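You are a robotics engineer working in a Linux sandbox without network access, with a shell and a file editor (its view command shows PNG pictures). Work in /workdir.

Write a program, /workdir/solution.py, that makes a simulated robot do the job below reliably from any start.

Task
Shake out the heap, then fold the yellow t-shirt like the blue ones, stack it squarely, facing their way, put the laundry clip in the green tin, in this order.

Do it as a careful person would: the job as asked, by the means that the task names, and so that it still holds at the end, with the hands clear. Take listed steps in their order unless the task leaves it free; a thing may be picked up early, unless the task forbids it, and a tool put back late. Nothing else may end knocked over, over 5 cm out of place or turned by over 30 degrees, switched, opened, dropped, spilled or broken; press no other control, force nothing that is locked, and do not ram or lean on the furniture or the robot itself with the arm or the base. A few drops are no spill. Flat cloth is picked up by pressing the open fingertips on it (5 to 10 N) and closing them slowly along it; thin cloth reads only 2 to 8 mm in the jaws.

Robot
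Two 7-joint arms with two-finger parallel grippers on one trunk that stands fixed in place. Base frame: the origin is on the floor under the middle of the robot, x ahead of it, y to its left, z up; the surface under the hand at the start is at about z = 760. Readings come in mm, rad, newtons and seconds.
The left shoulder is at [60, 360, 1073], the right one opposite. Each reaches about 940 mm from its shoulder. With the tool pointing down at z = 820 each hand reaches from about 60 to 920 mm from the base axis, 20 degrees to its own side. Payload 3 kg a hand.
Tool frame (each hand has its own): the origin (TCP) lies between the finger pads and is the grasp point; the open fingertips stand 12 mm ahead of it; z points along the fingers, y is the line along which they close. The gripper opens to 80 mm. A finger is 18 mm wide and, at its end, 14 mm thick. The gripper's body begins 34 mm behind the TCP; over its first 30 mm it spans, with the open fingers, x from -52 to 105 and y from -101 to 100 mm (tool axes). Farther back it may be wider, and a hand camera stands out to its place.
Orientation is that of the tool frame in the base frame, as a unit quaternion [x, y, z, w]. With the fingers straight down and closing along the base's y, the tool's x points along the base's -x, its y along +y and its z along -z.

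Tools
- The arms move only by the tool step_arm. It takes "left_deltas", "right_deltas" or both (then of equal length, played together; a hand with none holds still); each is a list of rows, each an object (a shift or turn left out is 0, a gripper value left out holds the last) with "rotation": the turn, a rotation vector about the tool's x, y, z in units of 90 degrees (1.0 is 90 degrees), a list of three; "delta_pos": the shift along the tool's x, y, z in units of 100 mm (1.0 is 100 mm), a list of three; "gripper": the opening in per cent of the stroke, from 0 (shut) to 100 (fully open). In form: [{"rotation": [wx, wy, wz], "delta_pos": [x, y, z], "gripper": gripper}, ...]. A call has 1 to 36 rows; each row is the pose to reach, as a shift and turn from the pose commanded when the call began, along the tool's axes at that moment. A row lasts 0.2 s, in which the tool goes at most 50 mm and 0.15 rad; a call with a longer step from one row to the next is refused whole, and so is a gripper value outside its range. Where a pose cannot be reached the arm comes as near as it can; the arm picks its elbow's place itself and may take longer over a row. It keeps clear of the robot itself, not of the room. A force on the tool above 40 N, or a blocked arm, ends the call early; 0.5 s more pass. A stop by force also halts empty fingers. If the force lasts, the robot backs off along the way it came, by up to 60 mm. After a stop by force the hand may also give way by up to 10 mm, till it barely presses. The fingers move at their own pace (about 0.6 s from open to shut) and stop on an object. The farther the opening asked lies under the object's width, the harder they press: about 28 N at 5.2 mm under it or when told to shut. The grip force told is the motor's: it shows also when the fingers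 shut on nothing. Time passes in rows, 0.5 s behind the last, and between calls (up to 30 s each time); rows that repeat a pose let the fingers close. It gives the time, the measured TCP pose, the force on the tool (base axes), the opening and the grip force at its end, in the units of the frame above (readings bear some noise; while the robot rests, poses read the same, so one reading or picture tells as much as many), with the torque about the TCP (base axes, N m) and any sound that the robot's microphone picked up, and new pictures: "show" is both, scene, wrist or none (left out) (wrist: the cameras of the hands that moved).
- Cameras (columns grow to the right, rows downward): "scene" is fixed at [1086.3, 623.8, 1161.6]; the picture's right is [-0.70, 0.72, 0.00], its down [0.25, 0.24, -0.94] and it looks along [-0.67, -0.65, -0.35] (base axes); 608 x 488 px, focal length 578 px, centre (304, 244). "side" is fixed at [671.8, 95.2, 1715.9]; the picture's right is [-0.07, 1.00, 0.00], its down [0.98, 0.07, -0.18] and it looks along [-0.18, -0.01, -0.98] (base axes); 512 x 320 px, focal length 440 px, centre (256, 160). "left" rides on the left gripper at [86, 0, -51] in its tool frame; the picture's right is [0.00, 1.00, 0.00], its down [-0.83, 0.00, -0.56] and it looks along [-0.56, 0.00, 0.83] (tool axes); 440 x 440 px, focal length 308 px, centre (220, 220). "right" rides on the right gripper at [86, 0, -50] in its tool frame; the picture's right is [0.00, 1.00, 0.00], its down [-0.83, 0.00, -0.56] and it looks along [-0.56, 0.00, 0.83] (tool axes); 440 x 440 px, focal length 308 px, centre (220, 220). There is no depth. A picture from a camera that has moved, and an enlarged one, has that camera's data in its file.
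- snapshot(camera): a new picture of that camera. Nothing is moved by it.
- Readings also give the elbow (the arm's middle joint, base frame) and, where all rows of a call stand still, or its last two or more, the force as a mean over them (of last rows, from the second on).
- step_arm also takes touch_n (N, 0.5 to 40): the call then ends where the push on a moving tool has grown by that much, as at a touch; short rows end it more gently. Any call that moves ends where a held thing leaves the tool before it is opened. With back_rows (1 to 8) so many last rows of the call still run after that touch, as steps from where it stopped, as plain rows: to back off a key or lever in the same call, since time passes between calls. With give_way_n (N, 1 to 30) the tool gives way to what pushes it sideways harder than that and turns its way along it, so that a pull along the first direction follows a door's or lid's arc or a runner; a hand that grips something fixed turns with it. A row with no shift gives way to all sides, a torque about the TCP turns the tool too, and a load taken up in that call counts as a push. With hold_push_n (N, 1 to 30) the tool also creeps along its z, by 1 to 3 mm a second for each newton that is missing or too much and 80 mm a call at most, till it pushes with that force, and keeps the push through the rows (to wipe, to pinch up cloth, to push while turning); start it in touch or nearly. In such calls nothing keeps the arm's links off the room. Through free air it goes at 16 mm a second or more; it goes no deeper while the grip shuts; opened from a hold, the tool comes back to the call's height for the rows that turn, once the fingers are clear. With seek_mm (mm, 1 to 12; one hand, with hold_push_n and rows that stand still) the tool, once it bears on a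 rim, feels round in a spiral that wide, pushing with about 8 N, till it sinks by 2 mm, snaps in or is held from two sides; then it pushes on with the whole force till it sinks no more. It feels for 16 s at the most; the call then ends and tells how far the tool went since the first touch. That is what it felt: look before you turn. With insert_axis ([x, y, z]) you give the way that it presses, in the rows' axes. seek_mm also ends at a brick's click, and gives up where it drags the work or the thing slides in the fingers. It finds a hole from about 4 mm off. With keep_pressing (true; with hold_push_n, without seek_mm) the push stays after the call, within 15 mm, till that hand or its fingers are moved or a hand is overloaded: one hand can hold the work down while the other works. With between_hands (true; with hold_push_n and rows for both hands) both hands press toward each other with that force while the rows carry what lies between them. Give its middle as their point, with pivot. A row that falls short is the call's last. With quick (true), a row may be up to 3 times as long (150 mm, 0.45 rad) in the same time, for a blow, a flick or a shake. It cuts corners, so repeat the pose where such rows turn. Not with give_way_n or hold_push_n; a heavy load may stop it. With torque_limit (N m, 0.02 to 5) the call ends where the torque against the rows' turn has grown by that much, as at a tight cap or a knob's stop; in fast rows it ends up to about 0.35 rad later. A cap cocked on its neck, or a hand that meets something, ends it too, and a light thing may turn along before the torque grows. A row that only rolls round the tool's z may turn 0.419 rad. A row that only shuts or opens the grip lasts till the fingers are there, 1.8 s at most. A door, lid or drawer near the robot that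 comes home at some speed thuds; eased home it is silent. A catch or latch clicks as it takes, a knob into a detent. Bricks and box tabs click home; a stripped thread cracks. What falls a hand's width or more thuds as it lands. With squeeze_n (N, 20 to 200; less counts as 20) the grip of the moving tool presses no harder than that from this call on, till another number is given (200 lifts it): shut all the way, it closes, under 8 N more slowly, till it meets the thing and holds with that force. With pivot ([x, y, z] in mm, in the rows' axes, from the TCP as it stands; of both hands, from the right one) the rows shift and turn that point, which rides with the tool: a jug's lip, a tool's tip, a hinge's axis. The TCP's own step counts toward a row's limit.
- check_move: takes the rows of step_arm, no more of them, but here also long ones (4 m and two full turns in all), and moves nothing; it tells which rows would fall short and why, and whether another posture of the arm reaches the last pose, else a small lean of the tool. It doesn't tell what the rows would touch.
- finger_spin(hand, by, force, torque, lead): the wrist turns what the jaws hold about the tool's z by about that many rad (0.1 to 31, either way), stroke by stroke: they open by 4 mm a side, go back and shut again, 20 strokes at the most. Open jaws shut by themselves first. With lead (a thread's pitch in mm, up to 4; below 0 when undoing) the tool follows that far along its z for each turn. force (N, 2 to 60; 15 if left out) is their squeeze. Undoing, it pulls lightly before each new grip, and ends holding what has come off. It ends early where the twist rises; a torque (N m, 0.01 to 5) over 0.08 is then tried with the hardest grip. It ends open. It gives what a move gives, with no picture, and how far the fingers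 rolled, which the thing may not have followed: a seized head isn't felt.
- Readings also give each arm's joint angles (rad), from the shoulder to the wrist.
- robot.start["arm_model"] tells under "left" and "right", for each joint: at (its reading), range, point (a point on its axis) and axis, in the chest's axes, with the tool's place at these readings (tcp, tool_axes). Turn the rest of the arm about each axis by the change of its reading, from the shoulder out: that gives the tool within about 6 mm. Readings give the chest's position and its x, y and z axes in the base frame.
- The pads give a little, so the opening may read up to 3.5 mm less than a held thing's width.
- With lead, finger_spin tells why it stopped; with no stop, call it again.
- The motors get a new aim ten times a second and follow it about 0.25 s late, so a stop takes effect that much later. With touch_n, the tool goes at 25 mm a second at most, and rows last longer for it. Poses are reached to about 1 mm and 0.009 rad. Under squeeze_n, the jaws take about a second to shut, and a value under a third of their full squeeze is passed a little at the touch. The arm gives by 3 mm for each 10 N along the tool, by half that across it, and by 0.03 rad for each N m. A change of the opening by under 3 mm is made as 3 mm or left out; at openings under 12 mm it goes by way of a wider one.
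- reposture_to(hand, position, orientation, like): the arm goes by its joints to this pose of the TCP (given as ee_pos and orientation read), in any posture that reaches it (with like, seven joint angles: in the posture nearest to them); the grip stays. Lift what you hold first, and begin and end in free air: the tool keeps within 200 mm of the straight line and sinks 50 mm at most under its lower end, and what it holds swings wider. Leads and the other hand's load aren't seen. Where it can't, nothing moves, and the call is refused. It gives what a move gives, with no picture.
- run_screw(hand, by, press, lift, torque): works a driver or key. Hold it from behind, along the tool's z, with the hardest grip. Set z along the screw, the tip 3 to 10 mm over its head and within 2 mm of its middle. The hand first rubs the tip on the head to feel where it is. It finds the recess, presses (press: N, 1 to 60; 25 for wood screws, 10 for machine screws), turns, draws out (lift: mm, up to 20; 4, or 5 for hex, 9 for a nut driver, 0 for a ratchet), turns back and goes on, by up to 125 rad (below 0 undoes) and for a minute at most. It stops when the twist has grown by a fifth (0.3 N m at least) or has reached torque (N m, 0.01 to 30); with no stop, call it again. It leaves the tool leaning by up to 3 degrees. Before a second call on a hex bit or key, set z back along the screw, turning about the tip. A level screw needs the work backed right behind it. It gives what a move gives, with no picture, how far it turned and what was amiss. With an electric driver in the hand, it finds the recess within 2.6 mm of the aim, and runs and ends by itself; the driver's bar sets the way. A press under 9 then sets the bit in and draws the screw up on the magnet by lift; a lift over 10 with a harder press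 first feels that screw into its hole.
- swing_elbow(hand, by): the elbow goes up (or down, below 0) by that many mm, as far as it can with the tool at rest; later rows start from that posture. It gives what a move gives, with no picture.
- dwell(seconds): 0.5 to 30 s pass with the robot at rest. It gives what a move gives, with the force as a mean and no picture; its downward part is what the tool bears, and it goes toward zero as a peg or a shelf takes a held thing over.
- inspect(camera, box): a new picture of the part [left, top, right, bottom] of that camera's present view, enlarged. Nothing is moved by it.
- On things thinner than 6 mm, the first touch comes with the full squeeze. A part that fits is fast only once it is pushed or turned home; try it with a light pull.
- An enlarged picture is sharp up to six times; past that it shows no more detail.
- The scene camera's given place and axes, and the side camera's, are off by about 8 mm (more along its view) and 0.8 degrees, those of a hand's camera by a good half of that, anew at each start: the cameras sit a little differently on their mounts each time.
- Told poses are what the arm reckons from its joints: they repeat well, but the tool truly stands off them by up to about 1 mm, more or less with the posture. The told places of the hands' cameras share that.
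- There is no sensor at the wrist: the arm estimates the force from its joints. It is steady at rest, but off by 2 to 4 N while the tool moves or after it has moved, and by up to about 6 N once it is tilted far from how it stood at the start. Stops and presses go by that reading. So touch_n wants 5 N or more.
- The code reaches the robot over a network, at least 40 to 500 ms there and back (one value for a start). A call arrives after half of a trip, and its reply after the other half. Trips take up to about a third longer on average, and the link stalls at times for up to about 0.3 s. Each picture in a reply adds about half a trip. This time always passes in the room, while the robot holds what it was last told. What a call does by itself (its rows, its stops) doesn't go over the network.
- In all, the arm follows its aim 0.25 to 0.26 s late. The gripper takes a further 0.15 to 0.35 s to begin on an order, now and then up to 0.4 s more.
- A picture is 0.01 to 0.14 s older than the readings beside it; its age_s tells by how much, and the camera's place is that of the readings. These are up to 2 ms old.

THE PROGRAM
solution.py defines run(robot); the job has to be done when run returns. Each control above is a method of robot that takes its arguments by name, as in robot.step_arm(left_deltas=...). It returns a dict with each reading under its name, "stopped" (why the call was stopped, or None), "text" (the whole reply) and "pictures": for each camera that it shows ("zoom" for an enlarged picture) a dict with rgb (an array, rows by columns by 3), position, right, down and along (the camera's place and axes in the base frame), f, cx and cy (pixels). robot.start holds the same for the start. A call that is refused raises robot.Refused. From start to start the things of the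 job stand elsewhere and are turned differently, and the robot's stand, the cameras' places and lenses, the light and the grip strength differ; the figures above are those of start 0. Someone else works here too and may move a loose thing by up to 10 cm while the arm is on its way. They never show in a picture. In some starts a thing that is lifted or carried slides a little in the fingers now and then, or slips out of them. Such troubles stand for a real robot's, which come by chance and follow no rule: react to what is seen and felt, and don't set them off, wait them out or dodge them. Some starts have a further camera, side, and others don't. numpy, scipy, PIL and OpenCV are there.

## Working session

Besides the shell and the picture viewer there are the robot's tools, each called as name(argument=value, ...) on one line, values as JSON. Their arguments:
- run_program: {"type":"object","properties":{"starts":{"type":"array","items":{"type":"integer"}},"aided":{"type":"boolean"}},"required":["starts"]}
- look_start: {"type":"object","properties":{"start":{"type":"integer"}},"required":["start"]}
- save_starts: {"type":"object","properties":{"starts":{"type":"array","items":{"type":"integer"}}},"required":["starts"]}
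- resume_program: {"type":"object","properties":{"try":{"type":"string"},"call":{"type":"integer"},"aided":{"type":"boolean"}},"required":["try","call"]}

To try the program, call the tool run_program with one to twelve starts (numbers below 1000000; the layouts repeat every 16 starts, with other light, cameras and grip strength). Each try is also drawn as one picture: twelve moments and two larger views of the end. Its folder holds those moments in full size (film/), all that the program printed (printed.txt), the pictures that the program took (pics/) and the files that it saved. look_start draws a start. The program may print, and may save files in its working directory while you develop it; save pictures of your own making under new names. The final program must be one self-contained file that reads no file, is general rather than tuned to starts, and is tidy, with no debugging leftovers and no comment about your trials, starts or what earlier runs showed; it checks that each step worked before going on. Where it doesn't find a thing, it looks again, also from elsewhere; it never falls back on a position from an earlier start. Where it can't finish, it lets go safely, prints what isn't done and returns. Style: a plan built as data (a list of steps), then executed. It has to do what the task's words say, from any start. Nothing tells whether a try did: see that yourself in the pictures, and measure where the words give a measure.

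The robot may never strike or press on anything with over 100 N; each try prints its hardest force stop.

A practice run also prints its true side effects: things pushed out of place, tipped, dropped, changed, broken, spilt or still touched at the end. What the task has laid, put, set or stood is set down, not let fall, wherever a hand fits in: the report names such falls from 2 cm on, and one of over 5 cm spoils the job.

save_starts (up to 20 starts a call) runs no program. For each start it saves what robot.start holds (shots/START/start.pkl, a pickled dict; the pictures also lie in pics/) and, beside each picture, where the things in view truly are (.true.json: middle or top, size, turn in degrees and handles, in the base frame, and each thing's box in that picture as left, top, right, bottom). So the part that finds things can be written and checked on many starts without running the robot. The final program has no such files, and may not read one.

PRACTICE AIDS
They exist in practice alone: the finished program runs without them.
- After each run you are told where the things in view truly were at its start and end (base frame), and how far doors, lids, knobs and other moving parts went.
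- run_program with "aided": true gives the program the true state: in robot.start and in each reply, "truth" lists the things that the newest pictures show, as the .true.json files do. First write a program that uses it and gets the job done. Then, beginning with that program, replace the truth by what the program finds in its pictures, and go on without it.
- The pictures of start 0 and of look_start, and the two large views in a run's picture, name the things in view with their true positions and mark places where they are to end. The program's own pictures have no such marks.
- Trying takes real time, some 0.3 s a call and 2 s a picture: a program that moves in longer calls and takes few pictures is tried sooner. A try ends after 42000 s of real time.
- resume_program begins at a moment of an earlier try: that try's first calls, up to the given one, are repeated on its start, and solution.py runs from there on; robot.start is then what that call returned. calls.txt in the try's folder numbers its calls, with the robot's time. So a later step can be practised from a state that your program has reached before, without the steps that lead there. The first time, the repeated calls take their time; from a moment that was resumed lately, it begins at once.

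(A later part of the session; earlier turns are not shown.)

run_program(starts=[0,1,2,3,4,5,8,9,10,11,12,15], aided=true)

```text
start 0: the program ran to its end; ended at 221 s after 88 calls; force stops 0; side effects: none; picture: runs/017_start0/film.png
truly, at the start (base frame, mm): yellow t-shirt middle [707.0, -97.0, 793.0], its own corners (two of the hem, then the upper outer ends) [[645.0, -97.0, 762.0], [700.0, -90.0, 761.0], [739.0, -191.0, 761.0], [664.0, -25.0, 761.0]], the middle of its top edge [796.0, -117.0, 762.0], 19% lying open; laundry clip middle [623.0, 158.0, 768.0], turned 70.0 degrees; tee tin top [616.0, 305.0, 764.0], turned -84.0 degrees; green tin middle [616.0, 305.0, 775.0], turned -84.0 degrees
truly, at the end (base frame, mm): yellow t-shirt middle [880.0, 181.0, 821.0], its own corners (two of the hem, then the upper outer ends) [[954.0, 197.0, 807.0], [992.0, 165.0, 806.0], [908.0, 204.0, 817.0], [871.0, 139.0, 806.0]], the middle of its top edge [986.0, 219.0, 812.0], 26% lying open; laundry clip middle [628.0, 316.0, 772.0], turned 95.0 degrees; tee tin top [627.0, 310.0, 764.0], turned -84.0 degrees; green tin middle [627.0, 310.0, 775.0], turned -84.0 degrees; folded blue t-shirt middle [870.0, 194.0, 795.0], turned -75.0 degrees; folded blue t-shirt middle [884.0, 196.0, 774.0], turned -77.0 degrees; flat wooden tray middle [878.0, 193.0, 764.0], turned -76.0 degrees; shallow wicker basket middle [695.0, -467.0, 790.0], turned -93.0 degrees

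start 1: the program ran to its end; ended at 181 s after 70 calls; force stops 0; side effects: none; picture: runs/017_start1/film.png
truly, at the start (base frame, mm): yellow t-shirt middle [707.0, 103.0, 793.0], its own corners (two of the hem, then the upper outer ends) [[645.0, 103.0, 762.0], [700.0, 110.0, 761.0], [739.0, 9.0, 761.0], [664.0, 175.0, 761.0]], the middle of its top edge [796.0, 83.0, 762.0], 19% lying open; laundry clip middle [634.0, 349.0, 768.0], turned 124.0 degrees; tee tin top [623.0, 522.0, 764.0], turned -101.0 degrees; shallow wicker basket middle [684.0, -263.0, 790.0], turned -92.0 degrees; green tin middle [623.0, 522.0, 775.0], turned -101.0 degrees; cup of rice middle [940.0, -30.0, 786.0], turned 0.0 degrees; walnut middle [898.0, -159.0, 783.0], turned -150.0 degrees; walnut middle [898.0, -201.0, 783.0], turned -30.0 degrees; nut bowl middle [910.0, -180.0, 781.0], turned 0.0 degrees; folded blue t-shirt middle [823.0, 384.0, 795.0], turned -87.0 degrees; walnut middle [934.0, -180.0, 783.0], turned 90.0 degrees
truly, at the end (base frame, mm): yellow t-shirt middle [826.0, 345.0, 818.0], its own corners (two of the hem, then the upper outer ends) [[897.0, 335.0, 807.0], [918.0, 270.0, 797.0], [846.0, 363.0, 814.0], [816.0, 313.0, 810.0]], the middle of its top edge [939.0, 329.0, 812.0], 28% lying open; laundry clip middle [622.0, 534.0, 772.0], turned 81.0 degrees; tee tin top [623.0, 522.0, 764.0], turned -101.0 degrees; green tin middle [623.0, 522.0, 775.0], turned -101.0 degrees; shallow wicker basket middle [684.0, -267.0, 790.0], turned -93.0 degrees; folded blue t-shirt middle [826.0, 358.0, 795.0], turned -96.0 degrees; folded blue t-shirt middle [835.0, 344.0, 774.0], turned -98.0 degrees; flat wooden tray middle [832.0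, 354.0, 764.0], turned -97.0 degrees
truly, parts that move: nutcracker lever turns from -7 (shut) to 100 (open) degrees: 100 at the start, 100 to 100 on the way, 100 at the end

start 2: the program ran to its end; ended at 189 s after 67 calls; force stops 0; side effects: none; picture: runs/017_start2/film.png
truly, at the start (base frame, mm): yellow t-shirt middle [703.0, 97.0, 793.0], its own corners (two of the hem, then the upper outer ends) [[765.0, 97.0, 762.0], [710.0, 90.0, 761.0], [671.0, 191.0, 761.0], [746.0, 25.0, 761.0]], the middle of its top edge [614.0, 117.0, 762.0], 20% lying open; laundry clip middle [600.0, 375.0, 768.0], turned 159.0 degrees; tee tin top [632.0, 501.0, 764.0], turned -82.0 degrees; green tin middle [632.0, 501.0, 775.0], turned -82.0 degrees
truly, at the end (base frame, mm): yellow t-shirt middle [830.0, 253.0, 798.0], its own corners (two of the hem, then the upper outer ends) [[856.0, 312.0, 807.0], [893.0, 329.0, 809.0], [836.0, 233.0, 761.0], [785.0, 273.0, 771.0]], the middle of its top edge [881.0, 357.0, 815.0], 23% lying open; laundry clip middle [632.0, 503.0, 772.0], turned 95.0 degrees; tee tin top [632.0, 501.0, 764.0], turned -82.0 degrees; green tin middle [632.0, 501.0, 775.0], turned -82.0 degrees; shallow wicker basket middle [687.0, -293.0, 790.0], turned -88.0 degrees; folded blue t-shirt middle [862.0, 387.0, 795.0], turned -95.0 degrees; folded blue t-shirt middle [872.0, 374.0, 774.0], turned -97.0 degrees; flat wooden tray middle [869.0, 383.0, 764.0], turned -96.0 degrees
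Not done: fold the shirt onto the pile (a hand did not get where it was sent)

start 3: the program ran to its end; ended at 129 s after 50 calls; force stops 0; side effects: none; picture: runs/017_start3/film.png
truly, at the start (base frame, mm): yellow t-shirt middle [703.0, 97.0, 793.0], its own corners (two of the hem, then the upper outer ends) [[765.0, 97.0, 762.0], [710.0, 90.0, 761.0], [671.0, 191.0, 761.0], [746.0, 25.0, 761.0]], the middle of its top edge [614.0, 117.0, 762.0], 20% lying open; laundry clip middle [633.0, 417.0, 768.0], turned -175.0 degrees; tee tin top [644.0, 549.0, 764.0], turned -97.0 degrees; green tin middle [644.0, 549.0, 775.0], turned -97.0 degrees
truly, at the end (base frame, mm): yellow t-shirt middle [659.0, 81.0, 760.0], its own corners (two of the hem, then the upper outer ends) [[796.0, -67.0, 768.0], [789.0, 231.0, 766.0], [532.0, 226.0, 774.0], [543.0, -115.0, 758.0]], the middle of its top edge [546.0, 79.0, 681.0], 67% lying open; laundry clip middle [643.0, 552.0, 772.0], turned 86.0 degrees; tee tin top [644.0, 549.0, 764.0], turned -97.0 degrees; green tin middle [644.0, 549.0, 775.0], turned -97.0 degrees; shallow wicker basket middle [689.0, -273.0, 790.0], turned -92.0 degrees; folded blue t-shirt middle [880.0, 388.0, 795.0], turned -95.0 degrees; folded blue t-shirt middle [890.0, 375.0, 774.0], turned -98.0 degrees; flat wooden tray middle [887.0, 384.0, 764.0], turned -96.0 degrees
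truly, parts that move: nutcracker lever turns from -7 (shut) to 100 (open) degrees: 100 at the start, 100 to 100 on the way, 100 at the end
Not done: shake out the heap, spread the shirt face up, fold the shirt across, bring the pile near, fold the shirt onto the pile (the left hand holds no cloth)

start 4: the program ran to its end; ended at 285 s after 128 calls; force stops 1, the hardest at 52 N; side effects: none; picture: runs/017_start4/film.png
truly, at the start (base frame, mm): yellow t-shirt middle [703.0, 147.0, 793.0], its own corners (two of the hem, then the upper outer ends) [[765.0, 147.0, 762.0], [710.0, 140.0, 761.0], [671.0, 241.0, 761.0], [746.0, 75.0, 761.0]], the middle of its top edge [614.0, 167.0, 762.0], 20% lying open; laundry clip middle [599.0, 377.0, 768.0], turned 18.0 degrees; tee tin top [625.0, 527.0, 764.0], turned -99.0 degrees; green tin middle [625.0, 527.0, 775.0], turned -99.0 degrees; shallow wicker basket middle [681.0, -227.0, 790.0], turned -90.0 degrees
truly, at the end (base frame, mm): yellow t-shirt middle [665.0, 26.0, 759.0], its own corners (two of the hem, then the upper outer ends) [[564.0, 126.0, 721.0], [788.0, 127.0, 762.0], [821.0, 32.0, 761.0], [531.0, 54.0, 658.0]], the middle of its top edge [665.0, 132.0, 765.0], 46% lying open; laundry clip middle [621.0, 516.0, 772.0], turned -97.0 degrees; tee tin top [620.0, 512.0, 764.0], turned -99.0 degrees; green tin middle [620.0, 512.0, 775.0], turned -99.0 degrees; shallow wicker basket middle [680.0, -231.0, 790.0], turned -91.0 degrees; folded blue t-shirt middle [849.0, 406.0, 795.0], turned -101.0 degrees; folded blue t-shirt middle [857.0, 392.0, 774.0], turned -104.0 degrees; flat wooden tray middle [853.0, 402.0, 764.0], turned -102.0 degrees
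truly, parts that move: nutcracker lever turns from -7 (shut) to 100 (open) degrees: 100 at the start, 100 to 100 on the way, 100 at the end
Not done: fold the shirt onto the pile (a hand did not get where it was sent)
Not done: slide the pile back (the tray does not go where it should)

start 5: the program ran to its end; ended at 187 s after 72 calls; force stops 0; side effects: none; picture: runs/017_start5/film.png
truly, at the start (base frame, mm): yellow t-shirt middle [707.0, 103.0, 793.0], its own corners (two of the hem, then the upper outer ends) [[645.0, 103.0, 762.0], [700.0, 110.0, 761.0], [739.0, 9.0, 761.0], [664.0, 175.0, 761.0]], the middle of its top edge [796.0, 83.0, 762.0], 19% lying open; laundry clip middle [636.0, 346.0, 768.0], turned 55.0 degrees; tee tin top [630.0, 549.0, 764.0], turned -109.0 degrees; green tin middle [630.0, 549.0, 775.0], turned -109.0 degrees; shallow wicker basket middle [684.0, -293.0, 790.0], turned -91.0 degrees; cup of rice middle [940.0, -30.0, 786.0], turned 0.0 degrees; walnut middle [898.0, -159.0, 783.0], turned -150.0 degrees; walnut middle [898.0, -201.0, 783.0], turned -30.0 degrees
truly, at the end (base frame, mm): yellow t-shirt middle [864.0, 353.0, 821.0], its own corners (two of the hem, then the upper outer ends) [[956.0, 344.0, 804.0], [947.0, 329.0, 812.0], [861.0, 377.0, 819.0], [889.0, 329.0, 810.0]], the middle of its top edge [976.0, 334.0, 807.0], 25% lying open; laundry clip middle [629.0, 548.0, 772.0], turned 68.0 degrees; tee tin top [630.0, 549.0, 764.0], turned -109.0 degrees; green tin middle [630.0, 549.0, 775.0], turned -109.0 degrees; shallow wicker basket middle [683.0, -295.0, 790.0], turned -91.0 degrees; folded blue t-shirt middle [840.0, 375.0, 795.0], turned -92.0 degrees;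 folded blue t-shirt middle [850.0, 364.0, 774.0], turned -95.0 degrees; flat wooden tray middle [846.0, 371.0, 764.0], turned -93.0 degrees
truly, parts that move: nutcracker lever turns from -7 (shut) to 100 (open) degrees: 100 at the start, 100 to 100 on the way, 100 at the end

start 8: the program ran to its end; ended at 141 s after 51 calls; force stops 0; side effects: child tee on the floor; picture: runs/017_start8/film.png
truly, at the start (base frame, mm): yellow t-shirt middle [703.0, -3.0, 793.0], its own corners (two of the hem, then the upper outer ends) [[765.0, -3.0, 762.0], [710.0, -10.0, 761.0], [671.0, 91.0, 761.0], [746.0, -75.0, 761.0]], the middle of its top edge [614.0, 17.0, 762.0], 20% lying open; laundry clip middle [635.0, 252.0, 768.0], turned -72.0 degrees; tee tin top [620.0, 398.0, 764.0], turned -93.0 degrees; green tin middle [620.0, 398.0, 775.0], turned -93.0 degrees; shallow wicker basket middle [686.0, -345.0, 790.0], turned -91.0 degrees; folded blue t-shirt middle [836.0, 279.0, 795.0], turned -92.0 degrees
truly, at the end (base frame, mm): yellow t-shirt middle [590.0, -7.0, 14.0], its own corners (two of the hem, then the upper outer ends) [[573.0, -161.0, 10.0], [644.0, -25.0, 43.0], [753.0, -6.0, 18.0], [377.0, 70.0, 6.0]], the middle of its top edge [539.0, -46.0, 2.0], 37% lying open; laundry clip middle [617.0, 402.0, 772.0], turned -91.0 degrees; tee tin top [620.0, 400.0, 764.0], turned -92.0 degrees; green tin middle [620.0, 400.0, 775.0], turned -92.0 degrees; folded blue t-shirt middle [836.0, 279.0, 795.0], turned -92.0 degrees; shallow wicker basket middle [686.0, -345.0, 790.0], turned -91.0 degrees; folded blue t-shirt middle [846.0, 268.0, 774.0], turned -95.0 degrees; flat wooden tray middle [843.0, 275.0, 764.0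], turned -93.0 degrees
truly, parts that move: nutcracker lever turns from -7 (shut) to 100 (open) degrees: 100 at the start, 100 to 100 on the way, 100 at the end
Not done: shake out the heap, spread the shirt face up, fold the shirt across, bring the pile near, fold the shirt onto the pile (the shirt is not in view)

start 9: the program ran to its end; ended at 226 s after 84 calls; force stops 1, the hardest at 40 N; side effects: none; picture: runs/017_start9/film.png
truly, at the start (base frame, mm): yellow t-shirt middle [703.0, -103.0, 793.0], its own corners (two of the hem, then the upper outer ends) [[765.0, -103.0, 762.0], [710.0, -110.0, 761.0], [671.0, -9.0, 761.0], [746.0, -175.0, 761.0]], the middle of its top edge [614.0, -83.0, 762.0], 20% lying open; laundry clip middle [600.0, 187.0, 768.0], turned -81.0 degrees; tee tin top [621.0, 321.0, 764.0], turned -96.0 degrees; green tin middle [621.0, 321.0, 775.0], turned -96.0 degrees; cup of rice middle [940.0, -230.0, 786.0], turned 0.0 degrees; walnut middle [898.0, -359.0, 783.0], turned -150.0 degrees; shallow wicker basket middle [694.0, -465.0, 790.0], turned -87.0 degrees; nut bowl middle [910.0, -380.0, 781.0], turned 0.0 degrees; walnut middle [898.0, -401.0, 783.0], turned -30.0 degrees; walnut middle [934.0, -380.0, 783.0], turned 90.0 degrees
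truly, at the end (base frame, mm): yellow t-shirt middle [734.0, -80.0, 783.0], its own corners (two of the hem, then the upper outer ends) [[718.0, -2.0, 761.0], [746.0, 2.0, 780.0], [762.0, -46.0, 761.0], [620.0, -77.0, 761.0]], the middle of its top edge [723.0, 26.0, 775.0], 23% lying open; laundry clip middle [617.0, 325.0, 772.0], turned -96.0 degrees; tee tin top [616.0, 322.0, 764.0], turned -97.0 degrees; green tin middle [616.0, 322.0, 775.0], turned -97.0 degrees; folded blue t-shirt middle [822.0, 228.0, 795.0], turned -91.0 degrees; folded blue t-shirt middle [833.0, 218.0, 774.0], turned -94.0 degrees; flat wooden tray middle [829.0, 225.0, 764.0], turned -93.0 degrees
Not done: fold the shirt onto the pile (a hand did not get where it was sent)

start 10: the program ran to its end; ended at 334 s after 140 calls; force stops 1, the hardest at 85 N; side effects: none; picture: runs/017_start10/film.png
truly, at the start (base frame, mm): yellow t-shirt middle [707.0, 103.0, 793.0], its own corners (two of the hem, then the upper outer ends) [[645.0, 103.0, 762.0], [700.0, 110.0, 761.0], [739.0, 9.0, 761.0], [664.0, 175.0, 761.0]], the middle of its top edge [796.0, 83.0, 762.0], 19% lying open; laundry clip middle [642.0, 338.0, 768.0], turned -153.0 degrees; tee tin top [630.0, 487.0, 764.0], turned -84.0 degrees; green tin middle [630.0, 487.0, 775.0], turned -84.0 degrees
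truly, at the end (base frame, mm): yellow t-shirt middle [918.0, 340.0, 818.0], its own corners (two of the hem, then the upper outer ends) [[996.0, 322.0, 807.0], [1016.0, 289.0, 800.0], [934.0, 363.0, 815.0], [921.0, 304.0, 806.0]], the middle of its top edge [1029.0, 322.0, 807.0], 27% lying open; laundry clip middle [632.0, 493.0, 772.0], turned 97.0 degrees; tee tin top [632.0, 489.0, 764.0], turned -85.0 degrees; green tin middle [632.0, 489.0, 775.0], turned -85.0 degrees; shallow wicker basket middle [686.0, -259.0, 790.0], turned -87.0 degrees; folded blue t-shirt middle [905.0, 357.0, 795.0], turned -93.0 degrees; folded blue t-shirt middle [917.0, 345.0, 774.0], turned -98.0 degrees; flat wooden tray middle [917.0, 357.0, 764.0], turned -98.0 degrees
truly, parts that move: nutcracker lever turns from -7 (shut) to 100 (open) degrees: 100 at the start, 100 to 100 on the way, 100 at the end
Not done: slide the pile back (the tray does not go where it should)

start 11: the program ran to its end; ended at 245 s after 99 calls; force stops 2, the hardest at 40 N; side effects: tee clip on the floor; tee tin was pushed out of place; picture: runs/017_start11/film.png
truly, at the start (base frame, mm): yellow t-shirt middle [703.0, -3.0, 793.0], its own corners (two of the hem, then the upper outer ends) [[765.0, -3.0, 762.0], [710.0, -10.0, 761.0], [671.0, 91.0, 761.0], [746.0, -75.0, 761.0]], the middle of its top edge [614.0, 17.0, 762.0], 20% lying open; laundry clip middle [649.0, 250.0, 768.0], turned -60.0 degrees; tee tin top [636.0, 411.0, 764.0], turned -86.0 degrees; green tin middle [636.0, 411.0, 775.0], turned -86.0 degrees; shallow wicker basket middle [700.0, -382.0, 790.0], turned -90.0 degrees
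truly, at the end (base frame, mm): yellow t-shirt middle [722.0, -13.0, 783.0], its own corners (two of the hem, then the upper outer ends) [[729.0, 77.0, 761.0], [742.0, 59.0, 766.0], [749.0, 2.0, 761.0], [619.0, 9.0, 761.0]], the middle of its top edge [730.0, 86.0, 771.0], 22% lying open; laundry clip middle [227.0, 829.0, 9.0], turned 84.0 degrees; shallow wicker basket middle [700.0, -382.0, 790.0], turned -90.0 degrees
Not done: fold the shirt onto the pile (a hand did not get where it was sent)
Not done: put the clip in the tin (the tin is not in view)

start 12: the program ran to its end; ended at 216 s after 87 calls; force stops 1, the hardest at 98 N; side effects: none; picture: runs/017_start12/film.png
truly, at the start (base frame, mm): yellow t-shirt middle [707.0, 3.0, 793.0], its own corners (two of the hem, then the upper outer ends) [[645.0, 3.0, 762.0], [700.0, 10.0, 761.0], [739.0, -91.0, 761.0], [664.0, 75.0, 761.0]], the middle of its top edge [796.0, -17.0, 762.0], 19% lying open; laundry clip middle [620.0, 243.0, 768.0], turned 95.0 degrees; tee tin top [629.0, 415.0, 764.0], turned -94.0 degrees; green tin middle [629.0, 415.0, 775.0], turned -94.0 degrees
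truly, at the end (base frame, mm): yellow t-shirt middle [840.0, 248.0, 820.0], its own corners (two of the hem, then the upper outer ends) [[918.0, 242.0, 807.0], [919.0, 237.0, 808.0], [831.0, 266.0, 819.0], [872.0, 211.0, 807.0]], the middle of its top edge [953.0, 220.0, 804.0], 26% lying open; laundry clip middle [629.0, 423.0, 772.0], turned 90.0 degrees; tee tin top [629.0, 422.0, 764.0], turned -93.0 degrees; green tin middle [629.0, 422.0, 775.0], turned -93.0 degrees; folded blue t-shirt middle [834.0, 265.0, 795.0], turned -89.0 degrees; folded blue t-shirt middle [845.0, 257.0, 774.0], turned -92.0 degrees; flat wooden tray middle [840.0, 262.0, 764.0], turned -90.0 degrees; shallow wicker basket middle [688.0, -389.0, 790.0], turned -88.0 degrees
truly, parts that move: nutcracker lever turns from -7 (shut) to 100 (open) degrees: 100 at the start, 100 to 100 on the way, 100 at the end

start 15: the program ran to its end; ended at 256 s after 101 calls; force stops 1, the hardest at 40 N; side effects: tee tray was pushed out of place; picture: runs/017_start15/film.png
truly, at the start (base frame, mm): yellow t-shirt middle [707.0, -97.0, 793.0], its own corners (two of the hem, then the upper outer ends) [[645.0, -97.0, 762.0], [700.0, -90.0, 761.0], [739.0, -191.0, 761.0], [664.0, -25.0, 761.0]], the middle of its top edge [796.0, -117.0, 762.0], 19% lying open; laundry clip middle [600.0, 171.0, 768.0], turned -88.0 degrees; tee tin top [671.0, 296.0, 764.0], turned -100.0 degrees; green tin middle [671.0, 296.0, 775.0], turned -100.0 degrees; cup of rice middle [940.0, -230.0, 786.0], turned 0.0 degrees; walnut middle [898.0, -359.0, 783.0], turned -150.0 degrees; shallow wicker basket middle [682.0, -474.0, 790.0], turned -92.0 degrees; nut bowl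 middle [910.0, -380.0, 781.0], turned 0.0 degrees; walnut middle [898.0, -401.0, 783.0], turned -30.0 degrees; walnut middle [934.0, -380.0, 783.0], turned 90.0 degrees
truly, at the end (base frame, mm): yellow t-shirt middle [690.0, 103.0, 820.0], its own corners (two of the hem, then the upper outer ends) [[760.0, 135.0, 807.0], [763.0, 114.0, 807.0], [697.0, 120.0, 822.0], [710.0, 81.0, 807.0]], the middle of its top edge [808.0, 112.0, 804.0], 27% lying open; laundry clip middle [665.0, 306.0, 772.0], turned -95.0 degrees; tee tin top [663.0, 302.0, 764.0], turned -98.0 degrees; green tin middle [663.0, 302.0, 775.0], turned -98.0 degrees; folded blue t-shirt middle [688.0, 117.0, 795.0], turned -78.0 degrees; folded blue t-shirt middle [702.0, 118.0, 774.0], turned -81.0 degrees; flat wooden tray middle [694.0, 114.0, 764.0], turned -79.0 degrees; shallow wicker basket middle [682.0, -474.0, 790.0], turned -92.0 degrees
Not done: slide the pile back (the tray is not in view)
```

```bash
cd /workdir && cat runs/017_start0/log.txt | cut -c1-260
```

```text
var 50
STEP find the things
.peer     t=1.6 real=8 L [560, 400, 1100] 80.1 [-1, 0, 2] R [568, 0, 1120] 80.1 [0, 0, 0] 
      own [[645, -97, 762], [700, -90, 761], [739, -191, 761], [664, -25, 761]] neck [796, -117, 762] open 0.19 top 884.0
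.peer     t=4.1 real=18 L [560, 401, 1100] 80.1 [-2, 0, 0] R [461, -429, 1160] 80.1 [0, 0, 0] 
      own [[645, -97, 762], [700, -90, 761], [739, -191, 761], [664, -25, 761]] neck [796, -117, 762] open 0.19 top 884.0
basket score 0.099
   seen basket [ 677.8 -470.8] -4.0
.peer     t=6.1 real=27 L [567, 330, 1120] 80.1 [0, 0, 1] R [560, -429, 1100] 80.1 [0, 0, 1] 
      own [[645, -97, 762], [700, -90, 761], [739, -191, 761], [664, -25, 761]] neck [796, -117, 762] open 0.19 top 884.0
.peer     t=8.1 real=36 L [668, 166, 968] 80.1 [-1, 0, 0] R [560, -429, 1099] 80.1 [0, 0, 0] 
      own [[645, -97, 762], [700, -90, 761], [739, -191, 761], [664, -25, 761]] neck [796, -117, 762] open 0.19 top 884.0
tray score 0.55
   seen tray [877.4 186.4] 13.5 err [3.4 7.4] -0.5
.peer     t=10.4 real=46 L [517, 315, 990] 80.1 [-1, 0, 1] R [560, -429, 1100] 80.1 [1, 0, 1] 
      own [[645, -97, 762], [700, -90, 761], [739, -191, 761], [664, -25, 761]] neck [796, -117, 762] open 0.19 top 884.0
   seen tin [617.8 312.1] -84.8 err [1.8 7.1] -0.8
.peer     t=13.0 real=56 L [618, 416, 989] 80.1 [-2, -1, 1] R [560, -429, 1100] 80.1 [2, -1, 0] 
      own [[645, -97, 762], [700, -90, 761], [739, -191, 761], [664, -25, 761]] neck [796, -117, 762] open 0.19 top 884.0
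   seen tin [626.  304.7] -83.7 err [10.  -0.3] 0.3
camera error [0.4 7.8]
edge 557.4 rim -336.1039807029973 fold -125 shirt [691.8 -88.8]
STEP make room for the tray
.peer     t=14.5 real=63 L [626, 409, 990] 80.1 [-1, 1, 0] R [560, -429, 1100] 80.1 [2, 0, 0] 
      own [[645, -97, 762], [700, -90, 761], [739, -191, 761], [664, -25, 761]] neck [796, -117, 762] open 0.19 top 884.0
   seen tin [617.7 304. ] -83.4 err [ 1.7 -1. ] 0.6
tin       t=19.3 real=82 L [622, 540, 851] 21.6 [-2, -1, 1] R [560, -429, 1100] 80.1 [0, -1, 0] 
      own [[645, -97, 762], [700, -90, 761], [739, -191, 761], [664, -25, 761]] neck [796, -117, 762] open 0.19 top 884.0
.peer     t=21.6 real=92 L [626, 609, 990] 80.1 [-1, 0, 0] R [560, -429, 1100] 80.1 [1, -2, 0] 
      own [[645, -97, 762], [700, -90, 761], [739, -191, 761], [664, -25, 761]] neck [796, -117, 762] open 0.19 top 884.0
   seen tin [618.8 499.4] -83.7 err [ 0.8 -0.6] -0.7
STEP set the clip aside
.peer     t=24.8 real=106 L [529, 174, 976] 80.1 [-1, -1, 2] R [560, -429, 1100] 80.1 [1, -1, 1] 
      own [[645, -97, 762], [700, -90, 761], [739, -191, 761], [664, -25, 761]] neck [796, -117, 762] open 0.19 top 884.0
   seen clip [623.3 159.4] -106.9 err [0.3 1.4] 3.1
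over clip t=28.1 real=118 L [623, 159, 870] 50.1 [-1, 0, 1] R [560, -429, 1100] 80.1 [0, -1, 1] 
      own [[645, -97, 762], [700, -90, 761], [739, -191, 761], [664, -25, 761]] neck [796, -117, 762] open 0.19 top 884.0
.carry_clip t=29.7 real=124 L [620, 155, 776] 50.1 [-1, 0, 0] R [560, -429, 1100] 80.1 [0, -1, 1] 
      own [[645, -97, 762], [700, -90, 761], [739, -191, 761], [664, -25, 761]] neck [796, -117, 762] open 0.19 top 884.0
clip      t=31.0 real=129 L [620, 155, 777] 18.2 [-1, 0, 1] R [560, -429, 1100] 80.1 [0, -1, 1] 
      own [[645, -97, 762], [700, -90, 761], [739, -191, 761], [664, -25, 761]] neck [796, -117, 762] open 0.19 top 884.0
.carry_clip t=35.3 real=152 L [646, 630, 778] 17.4 [-1, 1, 0] R [560, -429, 1100] 80.1 [0, -1, 1] 
      own [[645, -97, 762], [700, -90, 761], [739, -191, 761], [664, -25, 761]] neck [796, -117, 762] open 0.19 top 884.0
.carry_clip t=37.4 real=163 L [647, 629, 870] 29.4 [1, -1, 2] R [560, -429, 1100] 80.1 [0, 0, 2] 
      own [[645, -97, 762], [700, -90, 761], [739, -191, 761], [664, -25, 761]] neck [796, -117, 762] open 0.19 top 884.0
STEP make room for the shirt
.peer     t=39.9 real=174 L [689, 163, 969] 80.1 [0, 0, 1] R [560, -429, 1100] 80.1 [0, 0, 1] 
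      own [[645, -97, 762], [700, -90, 761], [739, -191, 761], [664, -25, 761]] neck [796, -117, 762] open 0.19 top 884.0
tray score 0.53
   seen tray [877.4 178.4] 13.5 err [ 3.4 -0.6] -0.5
over rim  t=42.5 real=187 L [743, 146, 790] 80.1 [0, -1, 0] R [560, -429, 1100] 80.1 [0, -1, 1] 
      own [[645, -97, 762], [700, -90, 761], [739, -191, 761], [664, -25, 761]] neck [796, -117, 762] open 0.19 top 884.0
.slide_tray t=44.0 real=194 L [745, 146, 782] 80.1 [-5, 1, 16] R [560, -429, 1100] 80.1 [0, -1, 0] 
      own [[645, -97, 762], [700, -90, 761], [739, -191, 761], [664, -25, 761]] neck [796, -117, 762] open 0.19 top 884.0
slid      t=46.3 real=215 L [746, 264, 781] 79.5 [1, -8, 23] R [559, -429, 1100] 80.1 [0, -1, 1] 
      own [[645, -97, 762], [700, -90, 761], [739, -191, 761], [664, -25, 761]] neck [796, -117, 762] open 0.19 top 884.0
.slide_tray t=47.8 real=224 L [735, 269, 847] 80.1 [-1, 0, 1] R [560, -429, 1100] 80.1 [1, -1, 0] 
      own [[645, -97, 762], [700, -90, 761], [739, -191, 761], [664, -25, 761]] neck [796, -117, 762] open 0.19 top 884.0
.peer     t=49.2 real=231 L [688, 270, 969] 80.1 [-1, 0, 0] R [560, -429, 1100] 80.1 [0, 0, 0] 
      own [[645, -97, 762], [700, -90, 761], [739, -191, 761], [664, -25, 761]] neck [796, -117, 762] open 0.19 top 884.0
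tray score 0.53
   seen tray [881.4 274. ] 0.8 err [5.4 1. ] -0.2
STEP shake out the heap
look      t=52.0 real=244 L [693, 76, 1080] 80.1 [0, 1, 0] R [691, -254, 1080] 80.1 [-1, 0, 0] 
      own [[645, -97, 762], [700, -90, 761], [739, -191, 761], [664, -25, 761]] neck [796, -117, 762] open 0.19 top 884.0
pinch {'left': Place(centre=array([649.8, -40.8,   0. ]), yaw=-90.0), 'right': Place(centre=array([ 759.8, -178.8,    0. ]), yaw=130.0)} {'left': 10, 'right': 10}
over      t=54.4 real=284 L [649, -42, 785] 40.0 [-1, -2, 1] R [760, -179, 784] 40.0 [1, -1, 0] 
      own [[645, -97, 762], [700, -90, 761], [738, -192, 761], [663, -25, 761]] neck [796, -117, 762] open 0.2 top 880.0
pinched   t=57.5 real=564 L [650, -43, 780] 3.9 [-1, 1, 7] R [760, -177, 777] 4.2 [-1, -1, 8] 
      own [[640, -104, 762], [695, -90, 761], [746, -181, 761], [657, -25, 761]] neck [795, -117, 762] open 0.18 top 875.0
hang      t=60.1 real=778 L [522, 118, 1166] 3.6 [0, -6, -1] R [520, -263, 1166] 4.2 [0, 6, -1] 
      own [[439, 97, 920], [436, -192, 922], [513, -267, 1137], [497, 129, 1118]] neck [505, -41, 1035] open 0.25 top 1166.0
shaken    t=62.5 real=938 L [519, 117, 1169] 3.6 [-2, -7, 1] R [518, -265, 1168] 4.2 [0, 5, 1] 
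      own [[491, 102, 910], [489, -198, 910], [514, -269, 1138], [501, 129, 1120]] neck [535, -44, 1036] open 0.2 top 1170.0
trail     t=65.5 real=1137 L [794, 118, 898] 3.6 [-1, -6, 0] R [792, -262, 897] 4.2 [2, 4, 1] 
      own [[622, 112, 763], [632, -204, 767], [787, -266, 868], [769, 129, 850]] neck [779, -41, 766] open 0.45 top 898.0
.shake_out t=68.1 real=1268 L [790, 52, 905] 45.1 [1, 1, 0] R [788, -198, 905] 44.8 [0, 0, -1] 
      own [[623, 112, 763], [633, -205, 767], [781, -216, 770], [761, 88, 782]] neck [780, -43, 761] open 0.5 top 824.0
STEP spread the shirt face up
look      t=70.0 real=1282 L [671, 93, 1076] 80.1 [-2, -1, 0] R [670, -238, 1076] 79.8 [0, -1, 0] 
      own [[623, 112, 763], [633, -205, 767], [781, -216, 770], [761, 88, 782]] neck [780, -43, 761] open 0.5 top 824.0
hem Place(centre=array([640. , -58.8,   0. ]), yaw=5.332158881659566) 301.3038333642637 True
pinch {'left': Place(centre=array([659.5,  76.3,   0. ]), yaw=-84.66784111834043), 'right': Place(centre=array([ 684.2, -187.9,    0. ]), yaw=95.33215888165957)} {'left': 0, 'right': 0}
over      t=72.4 real=1311 L [659, 77, 777] 35.6 [-1, 0, 1] R [683, -188, 777] 35.8 [0, -1, 0] 
      own [[623, 111, 762], [633, -206, 766], [781, -216, 770], [761, 88, 782]] neck [780, -43, 761] open 0.5 top 824.0
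pinched   t=78.5 real=1603 L [660, 76, 775] 7.3 [-1, 0, 6] R [684, -188, 774] 7.8 [0, -1, 7] 
      own [[633, 111, 766], [648, -205, 764], [782, -218, 767], [757, 89, 782]] neck [780, -44, 762] open 0.48 top 823.0
hang      t=82.0 real=1755 L [501, 57, 1206] 2.8 [-1, 0, 1] R [502, -203, 1206] 3.6 [0, -1, 0] 
      own [[479, 83, 1175], [486, -213, 1158], [486, -234, 895], [508, 88, 871]] neck [532, -92, 818] open 0.17 top 1205.0
shaken    t=84.5 real=1848 L [500, 57, 1207] 2.8 [0, 0, 0] R [502, -203, 1206] 3.6 [0, -1, 0] 
      own [[478, 81, 1175], [486, -213, 1158], [488, -231, 893], [483, 78, 870]] neck [524, -94, 814] open 0.15 top 1205.0
trail     t=88.0 real=1989 L [764, 57, 916] 2.8 [-2, 0, 0] R [765, -202, 915] 3.6 [0, -1, 0] 
      own [[740, 80, 893], [739, -216, 876], [532, -234, 776], [511, 98, 730]] neck [533, -102, 666] open 0.56 top 915.0
lifted    t=90.5 real=2082 L [862, 58, 1182] 2.8 [-1, -1, -1] R [863, -204, 1180] 3.6 [0, -1, -1] 
      own [[855, 73, 1144], [861, -211, 1129], [909, -246, 873], [880, 92, 847]] neck [902, -99, 790] open 0.18 top 1180.0
draped    t=94.8 real=2243 L [458, 57, 797] 2.5 [-1, 0, 1] R [459, -202, 797] 3.6 [2, 0, 1] 
      own [[435, 79, 768], [448, -211, 746], [731, -224, 761], [731, 95, 761]] neck [832, -94, 762] open 0.86 top 796.0
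.spread   t=97.4 real=2321 L [459, 58, 897] 45.1 [-1, 0, -1] R [459, -202, 897] 44.8 [1, 0, 0] 
      own [[517, 98, 629], [537, -198, 594], [720, -224, 761], [728, 95, 761]] neck [825, -96, 762] open 0.68 top 787.0
STEP fold the shirt across
look      t=99.5 real=2365 L [690, 94, 1076] 80.1 [-2, -2, 0] R [690, -239, 1075] 79.8 [1, 0, -1] 
      own [[538, 97, 626], [541, -198, 594], [720, -224, 761], [728, 95, 761]] neck [825, -96, 762] open 0.65 top 787.0
paw Place(centre=array([626. , -78.8,   0. ]), yaw=-5.0) 0.81
shirt Place(centre=array([628. , -78.8,   0. ]), yaw=-7.0) {'left': 122.0, 'right': 134.0}
pinch {'left': Place(centre=array([624. ,  44.6,   0. ]), yaw=-97.0), 'right': Place(centre=array([ 592.8, -209.4,    0. ]), yaw=83.0)} {'left': 0, 'right': 0}
over      t=102.3 real=2382 L [623, 44, 778] 36.4 [-1, -1, 0] R [591, -210, 777] 36.4 [0, 0, 1] 
      own [[539, 97, 626], [541, -198, 594], [720, -224, 761], [728, 95, 761]] neck [825, -96, 762] open 0.65 top 787.0
pinched   t=105.0 real=2482 L [624, 45, 775] 2.5 [-1, 0, 8] R [593, -209, 775] 4.2 [0, -1, 7] 
      own [[528, 99, 644], [531, -205, 614], [705, -225, 761], [712, 95, 761]] neck [810, -94, 762] open 0.62 top 787.0
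hang      t=107.4 real=2574 L [666, 56, 1056] 2.5 [-1, 0, -1] R [665, -202, 1057] 3.9 [0, -1, 0] 
      own [[620, 85, 841], [630, -182, 847], [645, -228, 908], [658, 106, 903]] neck [651, -63, 838] open 0.13 top 1056.0
shaken    t=108.9 real=2617 L [666, 55, 1055] 2.5 [-1, -1, 0] R [665, -202, 1057] 3.9 [0, -1, 0] 
      own [[633, 79, 837], [637, -181, 846], [651, -229, 906], [664, 104, 901]] neck [667, -64, 836] open 0.13 top 1055.0
turned    t=113.3 real=2761 L [537, 115, 1002] 2.5 [0, 0, 0] R [794, 114, 1001] 3.9 [0, -1, 0] 
      own [[534, 75, 789], [797, 111, 788], [832, 119, 856], [507, 122, 838]] neck [659, 118, 787] open 0.13 top 1005.0
folded    t=116.3 real=2856 L [537, -116, 792] 2.5 [0, 1, -1] R [793, -118, 793] 3.9 [0, 1, 0] 
      own [[560, 57, 706], [805, 69, 765], [824, -19, 761], [522, -39, 648]] neck [650, 80, 764] open 0.44 top 795.0
.fold_across t=118.6 real=2921 L [537, -117, 922] 40.3 [-1, -2, 0] R [793, -119, 923] 39.8 [0, 0, 1] 
      own [[563, 60, 710], [805, 69, 765], [824, -19, 761], [540, -18, 637]] neck [649, 80, 764] open 0.44 top 787.0
.part     t=120.0 real=2947 L [537, 53, 982] 40.3 [-2, 0, 0] R [792, -289, 982] 39.8 [1, 0, 0] 
      own [[563, 60, 710], [805, 69, 765], [824, -19, 761], [537, -18, 637]] neck [649, 80, 764] open 0.44 top 787.0
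look      t=122.3 real=2955 L [685, 151, 1076] 80.1 [-1, 0, 1] R [684, -181, 1077] 79.8 [1, 0, 0] 
      own [[563, 60, 710], [805, 69, 765], [824, -19, 761], [537, -18, 637]] neck [649, 80, 764] open 0.44 top 787.0
paw Place(centre=array([ 650.4, -125. ,    0. ]), yaw=90.0) 0.86
STEP bring the pile near
.peer     t=125.3 real=2965 L [691, 272, 965] 80.1 [0, 0, 1] R [560, -181, 1097] 79.8 [1, -1, 0] 
      own [[563, 60, 710], [805, 69, 765], [824, -19, 761], [537, -18, 637]] neck [649, 80, 764] open 0.44 top 787.0
tray score 0.52
   seen tray [881.4 274. ] 0.8 err [5.4 1. ] -0.2
over rim  t=127.8 real=2973 L [742, 273, 786] 80.1 [-3, 0, 0] R [560, -180, 1097] 79.8 [1, 0, 0] 
      own [[563, 60, 710], [805, 69, 765], [824, -19, 761], [537, -18, 637]] neck [649, 80, 764] open 0.44 top 787.0
.slide_tray t=129.3 real=2979 L [744, 272, 782] 80.1 [-10, -1, 19] R [559, -181, 1098] 79.8 [1, 0, 0] 
      own [[563, 60, 710], [805, 69, 765], [824, -19, 761], [537, -18, 637]] neck [649, 80, 764] open 0.44 top 787.0
slid      t=132.4 real=2997 L [575, 218, 782] 80.1 [12, 1, 28] R [560, -181, 1097] 79.8 [0, -1, 0] 
      own [[563, 60, 710], [805, 69, 765], [824, -19, 761], [537, -18, 637]] neck [649, 80, 764] open 0.44 top 787.0
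.slide_tray t=133.9 real=3003 L [562, 218, 847] 80.1 [0, 0, 0] R [560, -181, 1097] 79.8 [0, 0, 0] 
      own [[563, 60, 710], [805, 69, 765], [824, -19, 761], [537, -18, 637]] neck [649, 80, 764] open 0.44 top 787.0
.peer     t=135.4 real=3008 L [514, 225, 970] 80.1 [-1, 0, 1] R [560, -180, 1097] 79.8 [0, -1, 0] 
      own [[563, 60, 710], [805, 69, 765], [824, -19, 761], [537, -18, 637]] neck [649, 80, 764] open 0.44 top 787.0
tray score 0.48
   seen tray [702.4 239. ] 10.5 err [4.4 0. ] 0.5
STEP fold the shirt onto the pile
look      t=138.3 real=3019 L [696, 130, 1080] 80.1 [-2, -2, 0] R [696, -201, 1077] 79.8 [0, 0, 0] 
      own [[563, 60, 710], [805, 69, 765], [824, -19, 761], [537, -18, 637]] neck [649, 80, 764] open 0.44 top 787.0
paw Place(centre=array([ 650.4, -124.7,    0. ]), yaw=90.0) 0.85
half Place(centre=array([ 650.4, -122.7,    0. ]), yaw=89.0) -22.0
pinch {'left': Place(centre=array([741. ,  25.7,   0. ]), yaw=-91.0), 'right': Place(centre=array([ 738.4, -122.2,    0. ]), yaw=89.0)} {'left': 15, 'right': 8}
over      t=141.5 real=3045 L [740, 25, 788] 59.9 [0, 0, 0] R [738, -123, 784] 59.9 [0, -2, 1] 
      own [[563, 60, 709], [805, 69, 765], [824, -19, 761], [536, -18, 637]] neck [649, 80, 764] open 0.45 top 787.0
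pinched   t=147.6 real=3264 L [741, 21, 778] 6.7 [-2, -1, 11] R [739, -122, 776] 6.4 [0, 0, 10] 
      own [[542, 63, 731], [783, 65, 765], [819, -21, 761], [531, -16, 666]] neck [679, 78, 763] open 0.42 top 795.0
hang      t=150.4 real=3368 L [654, 29, 1159] 6.7 [0, -2, -1] R [651, -118, 1158] 6.2 [1, 0, -1] 
      own [[656, 65, 913], [668, 75, 1103], [674, 0, 1026], [626, -23, 839]] neck [643, 82, 1079] open 0.1 top 1173.0
shaken    t=151.8 real=3435 L [654, 30, 1159] 6.7 [0, -1, -1] R [652, -117, 1158] 6.2 [1, 1, 0] 
      own [[664, 65, 913], [668, 76, 1103], [678, 1, 1027], [639, -23, 839]] neck [645, 82, 1079] open 0.09 top 1174.0
turned    t=155.8 real=3606 L [771, 173, 1160] 6.4 [-3, -2, 1] R [624, 148, 1158] 6.2 [3, -2, -1] 
      own [[796, 175, 914], [823, 164, 1108], [751, 136, 1031], [699, 193, 845]] neck [818, 196, 1079] open 0.11 top 1176.0
apex      t=158.6 real=3729 L [747, 296, 980] 6.4 [-2, -2, 1] R [601, 271, 982] 6.2 [1, -2, -1] 
      own [[772, 242, 807], [796, 287, 926], [723, 276, 850], [687, 187, 810]] neck [790, 325, 899] open 0.15 top 995.0
laid      t=161.6 real=3911 L [769, 174, 830] 6.7 [-2, 0, 4] R [623, 148, 830] 6.2 [2, 0, 0] 
      own [[775, 238, 807], [811, 204, 805], [731, 247, 822], [687, 187, 806]] neck [809, 252, 817] open 0.24 top 859.0
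released  t=164.0 real=4028 L [776, 140, 930] 29.7 [0, 0, 0] R [630, 114, 931] 30.2 [1, -1, -1] 
      own [[774, 239, 807], [810, 205, 806], [729, 249, 817], [687, 187, 806]] neck [807, 259, 812] open 0.26 top 857.0
.part     t=165.7 real=4041 L [777, 310, 991] 29.7 [0, -2, 1] R [629, -56, 989] 30.2 [1, -1, -1] 
      own [[774, 239, 807], [810, 205, 806], [729, 249, 817], [687, 187, 806]] neck [807, 259, 812] open 0.26 top 857.0
look      t=168.1 real=4049 L [704, 403, 1076] 80.1 [-1, -1, 0] R [702, 73, 1075] 79.8 [0, 0, 1] 
      own [[774, 239, 807], [810, 205, 806], [729, 249, 817], [687, 187, 806]] neck [807, 259, 812] open 0.26 top 857.0
   TRUE {'name': 'yellow t-shirt', 'centre': [699.0, 228.0, 821.0], 'corners': [[803.0, 314.0, 819.0], [595.0, 296.0, 839.0], [622.0, 136.0, 820.0], [815.0, 153.0, 822.0]], 'top_z': 857.0, 'own_corners': [[774.0, 239.0, 807.0], [810.0, 205.0, 806.0], [729.0, 2
   TRUE {'name': 'folded blue t-shirt', 'centre': [691.0, 242.0, 795.0], 'size': [189.0, 229.0, 21.0], 'yaw': -78.0, 'tilt': 0, 'foot_top_z': [785.0, 806.0]}
   TRUE {'name': 'folded blue t-shirt', 'centre': [704.0, 242.0, 774.0], 'size': [189.0, 229.0, 21.0], 'yaw': -81.0, 'tilt': 0, 'foot_top_z': [762.0, 786.0]}
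   TRUE {'name': 'flat wooden tray', 'centre': [698.0, 239.0, 764.0], 'size': [240.0, 270.0, 9.0], 'yaw': -80.0, 'tilt': 0, 'foot_top_z': [760.0, 769.0]}
STEP slide the pile back
.peer     t=171.1 real=4059 L [514, 220, 965] 80.1 [0, -1, 1] R [559, -180, 1093] 79.8 [0, 0, 1] 
      own [[774, 239, 807], [810, 205, 806], [729, 249, 817], [687, 187, 806]] neck [807, 259, 812] open 0.26 top 857.0
tray score 0.4
   seen tray [702.4 239. ] 10.5 err [4.4 0. ] 0.5
over rim  t=173.9 real=4069 L [562, 214, 785] 80.1 [-3, -1, -1] R [559, -180, 1094] 79.8 [-1, -1, 1] 
      own [[774, 239, 807], [810, 205, 806], [729, 249, 817], [687, 187, 806]] neck [807, 259, 812] open 0.26 top 857.0
.slide_tray t=175.3 real=4089 L [564, 214, 781] 79.8 [-10, 1, 17] R [559, -180, 1094] 79.8 [-1, -1, 0] 
      own [[775, 239, 807], [811, 205, 806], [730, 249, 817], [688, 187, 806]] neck [808, 259, 812] open 0.26 top 856.0
slid      t=178.7 real=4194 L [747, 159, 782] 79.8 [-3, 8, 22] R [559, -180, 1094] 79.8 [0, 0, 1] 
      own [[955, 200, 807], [993, 169, 806], [909, 207, 817], [873, 141, 806]] neck [987, 223, 811] open 0.26 top 856.0
.slide_tray t=180.2 real=4233 L [720, 151, 844] 80.1 [-3, 0, -1] R [559, -180, 1093] 79.8 [0, -1, 1] 
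      own [[954, 197, 807], [992, 165, 806], [908, 204, 817], [871, 139, 806]] neck [985, 219, 812] open 0.26 top 857.0
.peer     t=181.7 real=4241 L [691, 163, 970] 80.1 [0, 1, 1] R [559, -238, 1094] 79.8 [1, 0, 1] 
      own [[954, 197, 807], [992, 165, 806], [908, 204, 817], [871, 139, 806]] neck [986, 219, 812] open 0.26 top 857.0
tray score 0.43
   seen tray [881.4 192.4] 14.2 err [ 3.4 -0.6] 0.2
STEP put the tin back
.peer     t=184.6 real=4250 L [621, 605, 992] 80.1 [-1, -2, 1] R [559, -238, 1093] 79.8 [0, 0, 1] 
      own [[954, 197, 807], [992, 165, 806], [908, 204, 817], [871, 139, 806]] neck [986, 219, 812] open 0.26 top 857.0
   seen tin [618.9 499.1] -83.2 err [ 0.9 -0.9] -0.2
tin       t=189.5 real=4264 L [622, 270, 852] 21.8 [-2, 0, 1] R [559, -237, 1093] 79.8 [-1, -1, 2] 
      own [[954, 197, 807], [992, 165, 806], [908, 204, 817], [871, 139, 806]] neck [986, 219, 812] open 0.26 top 857.0
.peer     t=191.6 real=4270 L [620, 409, 992] 80.1 [-2, -1, 1] R [560, -238, 1093] 79.8 [0, 0, 0] 
      own [[954, 197, 807], [992, 165, 806], [908, 204, 817], [871, 139, 806]] neck [986, 219, 812] open 0.26 top 857.0
   seen tin [628.1 309.8] -84.3 err [ 1.1 -0.2] -0.3
STEP put the clip in the tin
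.peer     t=193.1 real=4274 L [630, 415, 992] 80.1 [-3, 1, 0] R [560, -238, 1093] 79.8 [0, -1, 0] 
      own [[954, 197, 807], [992, 165, 806], [908, 204, 817], [871, 139, 806]] neck [986, 219, 812] open 0.26 top 857.0
   seen tin [628.3 309.4] -83.9 err [ 1.3 -0.6] 0.1
.peer     t=195.7 real=4282 L [555, 630, 979] 80.1 [-1, -2, 0] R [560, -238, 1093] 79.8 [0, 0, 0] 
      own [[954, 197, 807], [992, 165, 806], [908, 204, 817], [871, 139, 806]] neck [986, 219, 812] open 0.26 top 857.0
   seen clip [651.4 629.4] 0.0 err [4.4 0.4] -1.0
over clip t=197.4 real=4287 L [654, 630, 872] 50.1 [0, -2, 0] R [559, -238, 1093] 79.8 [1, -1, 0] 
      own [[954, 197, 807], [992, 165, 806], [908, 204, 817], [871, 139, 806]] neck [986, 219, 812] open 0.26 top 857.0
.carry_clip t=199.0 real=4291 L [654, 629, 779] 50.1 [0, 0, 1] R [559, -238, 1093] 79.8 [0, -2, 0] 
      own [[954, 197, 807], [992, 165, 806], [908, 204, 817], [871, 139, 806]] neck [986, 219, 812] open 0.26 top 857.0
clip      t=200.5 real=4295 L [654, 629, 779] 0.0 [0, 0, 1] R [559, -238, 1093] 79.8 [0, -2, 0] 
      own [[954, 197, 807], [992, 165, 806], [908, 204, 817], [871, 139, 806]] neck [986, 219, 812] open 0.26 top 857.0
TROUBLE the clip is not in the fingers
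.recover  t=202.4 real=4300 L [654, 628, 911] 44.8 [-1, 0, 0] R [559, -238, 1093] 44.8 [0, -1, 0] 
      own [[954, 197, 807], [992, 165, 806], [908, 204, 817], [871, 139, 806]] neck [986, 219, 812] open 0.26 top 857.0
STEP put the clip in the tin
.peer     t=204.7 real=4307 L [630, 414, 992] 79.8 [0, -1, 0] R [559, -238, 1093] 79.8 [0, 0, 0] 
      own [[954, 197, 807], [992, 165, 806], [908, 204, 817], [871, 139, 806]] neck [986, 219, 812] open 0.26 top 857.0
   seen tin [628.1 309.7] -84.3 err [ 1.1 -0.3] -0.3
.peer     t=207.9 real=4315 L [559, 630, 978] 79.8 [-1, 1, 1] R [559, -238, 1093] 79.8 [0, 0, 0] 
      own [[954, 197, 807], [992, 165, 806], [908, 204, 817], [871, 139, 806]] neck [986, 219, 812] open 0.26 top 857.0
   seen clip [713.4 616.4] 0.0 err [ 2.4 -0.6] 0.0
over clip t=210.4 real=4321 L [715, 616, 871] 49.8 [-1, 0, 1] R [559, -237, 1093] 79.8 [2, 0, 0] 
      own [[954, 197, 807], [992, 165, 806], [908, 204, 817], [871, 139, 806]] neck [986, 219, 812] open 0.26 top 857.0
.carry_clip t=212.0 real=4326 L [717, 616, 778] 49.8 [-2, 1, 0] R [559, -237, 1093] 79.8 [1, 0, 0] 
      own [[954, 197, 807], [992, 165, 806], [908, 204, 817], [871, 139, 806]] neck [986, 219, 812] open 0.26 top 857.0
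clip      t=213.5 real=4331 L [717, 616, 778] 18.5 [-2, 1, -1] R [559, -237, 1093] 79.8 [1, 0, 0] 
      own [[954, 197, 807], [992, 165, 806], [908, 204, 817], [871, 139, 806]] neck [986, 219, 812] open 0.26 top 857.0
.carry_clip t=217.2 real=4350 L [628, 310, 782] 18.5 [0, 0, 1] R [559, -238, 1093] 79.8 [1, -2, 0] 
      own [[954, 197, 807], [992, 165, 806], [908, 204, 817], [871, 139, 806]] neck [986, 219, 812] open 0.26 top 857.0
.carry_clip t=219.1 real=4356 L [628, 310, 871] 30.5 [0, 0, 1] R [559, -238, 1093] 79.8 [1, -1, 0] 
      own [[954, 197, 807], [992, 165, 806], [908, 204, 817], [871, 139, 806]] neck [986, 219, 812] open 0.26 top 857.0
.peer     t=220.7 real=4362 L [629, 414, 992] 79.8 [-1, -2, 1] R [559, -237, 1093] 79.8 [1, -1, 0] 
      own [[954, 197, 807], [992, 165, 806], [908, 204, 817], [871, 139, 806]] neck [986, 219, 812] open 0.26 top 857.0
   seen tin [628.2 310.1] -84.8 err [1.2 0.1] -0.8
```

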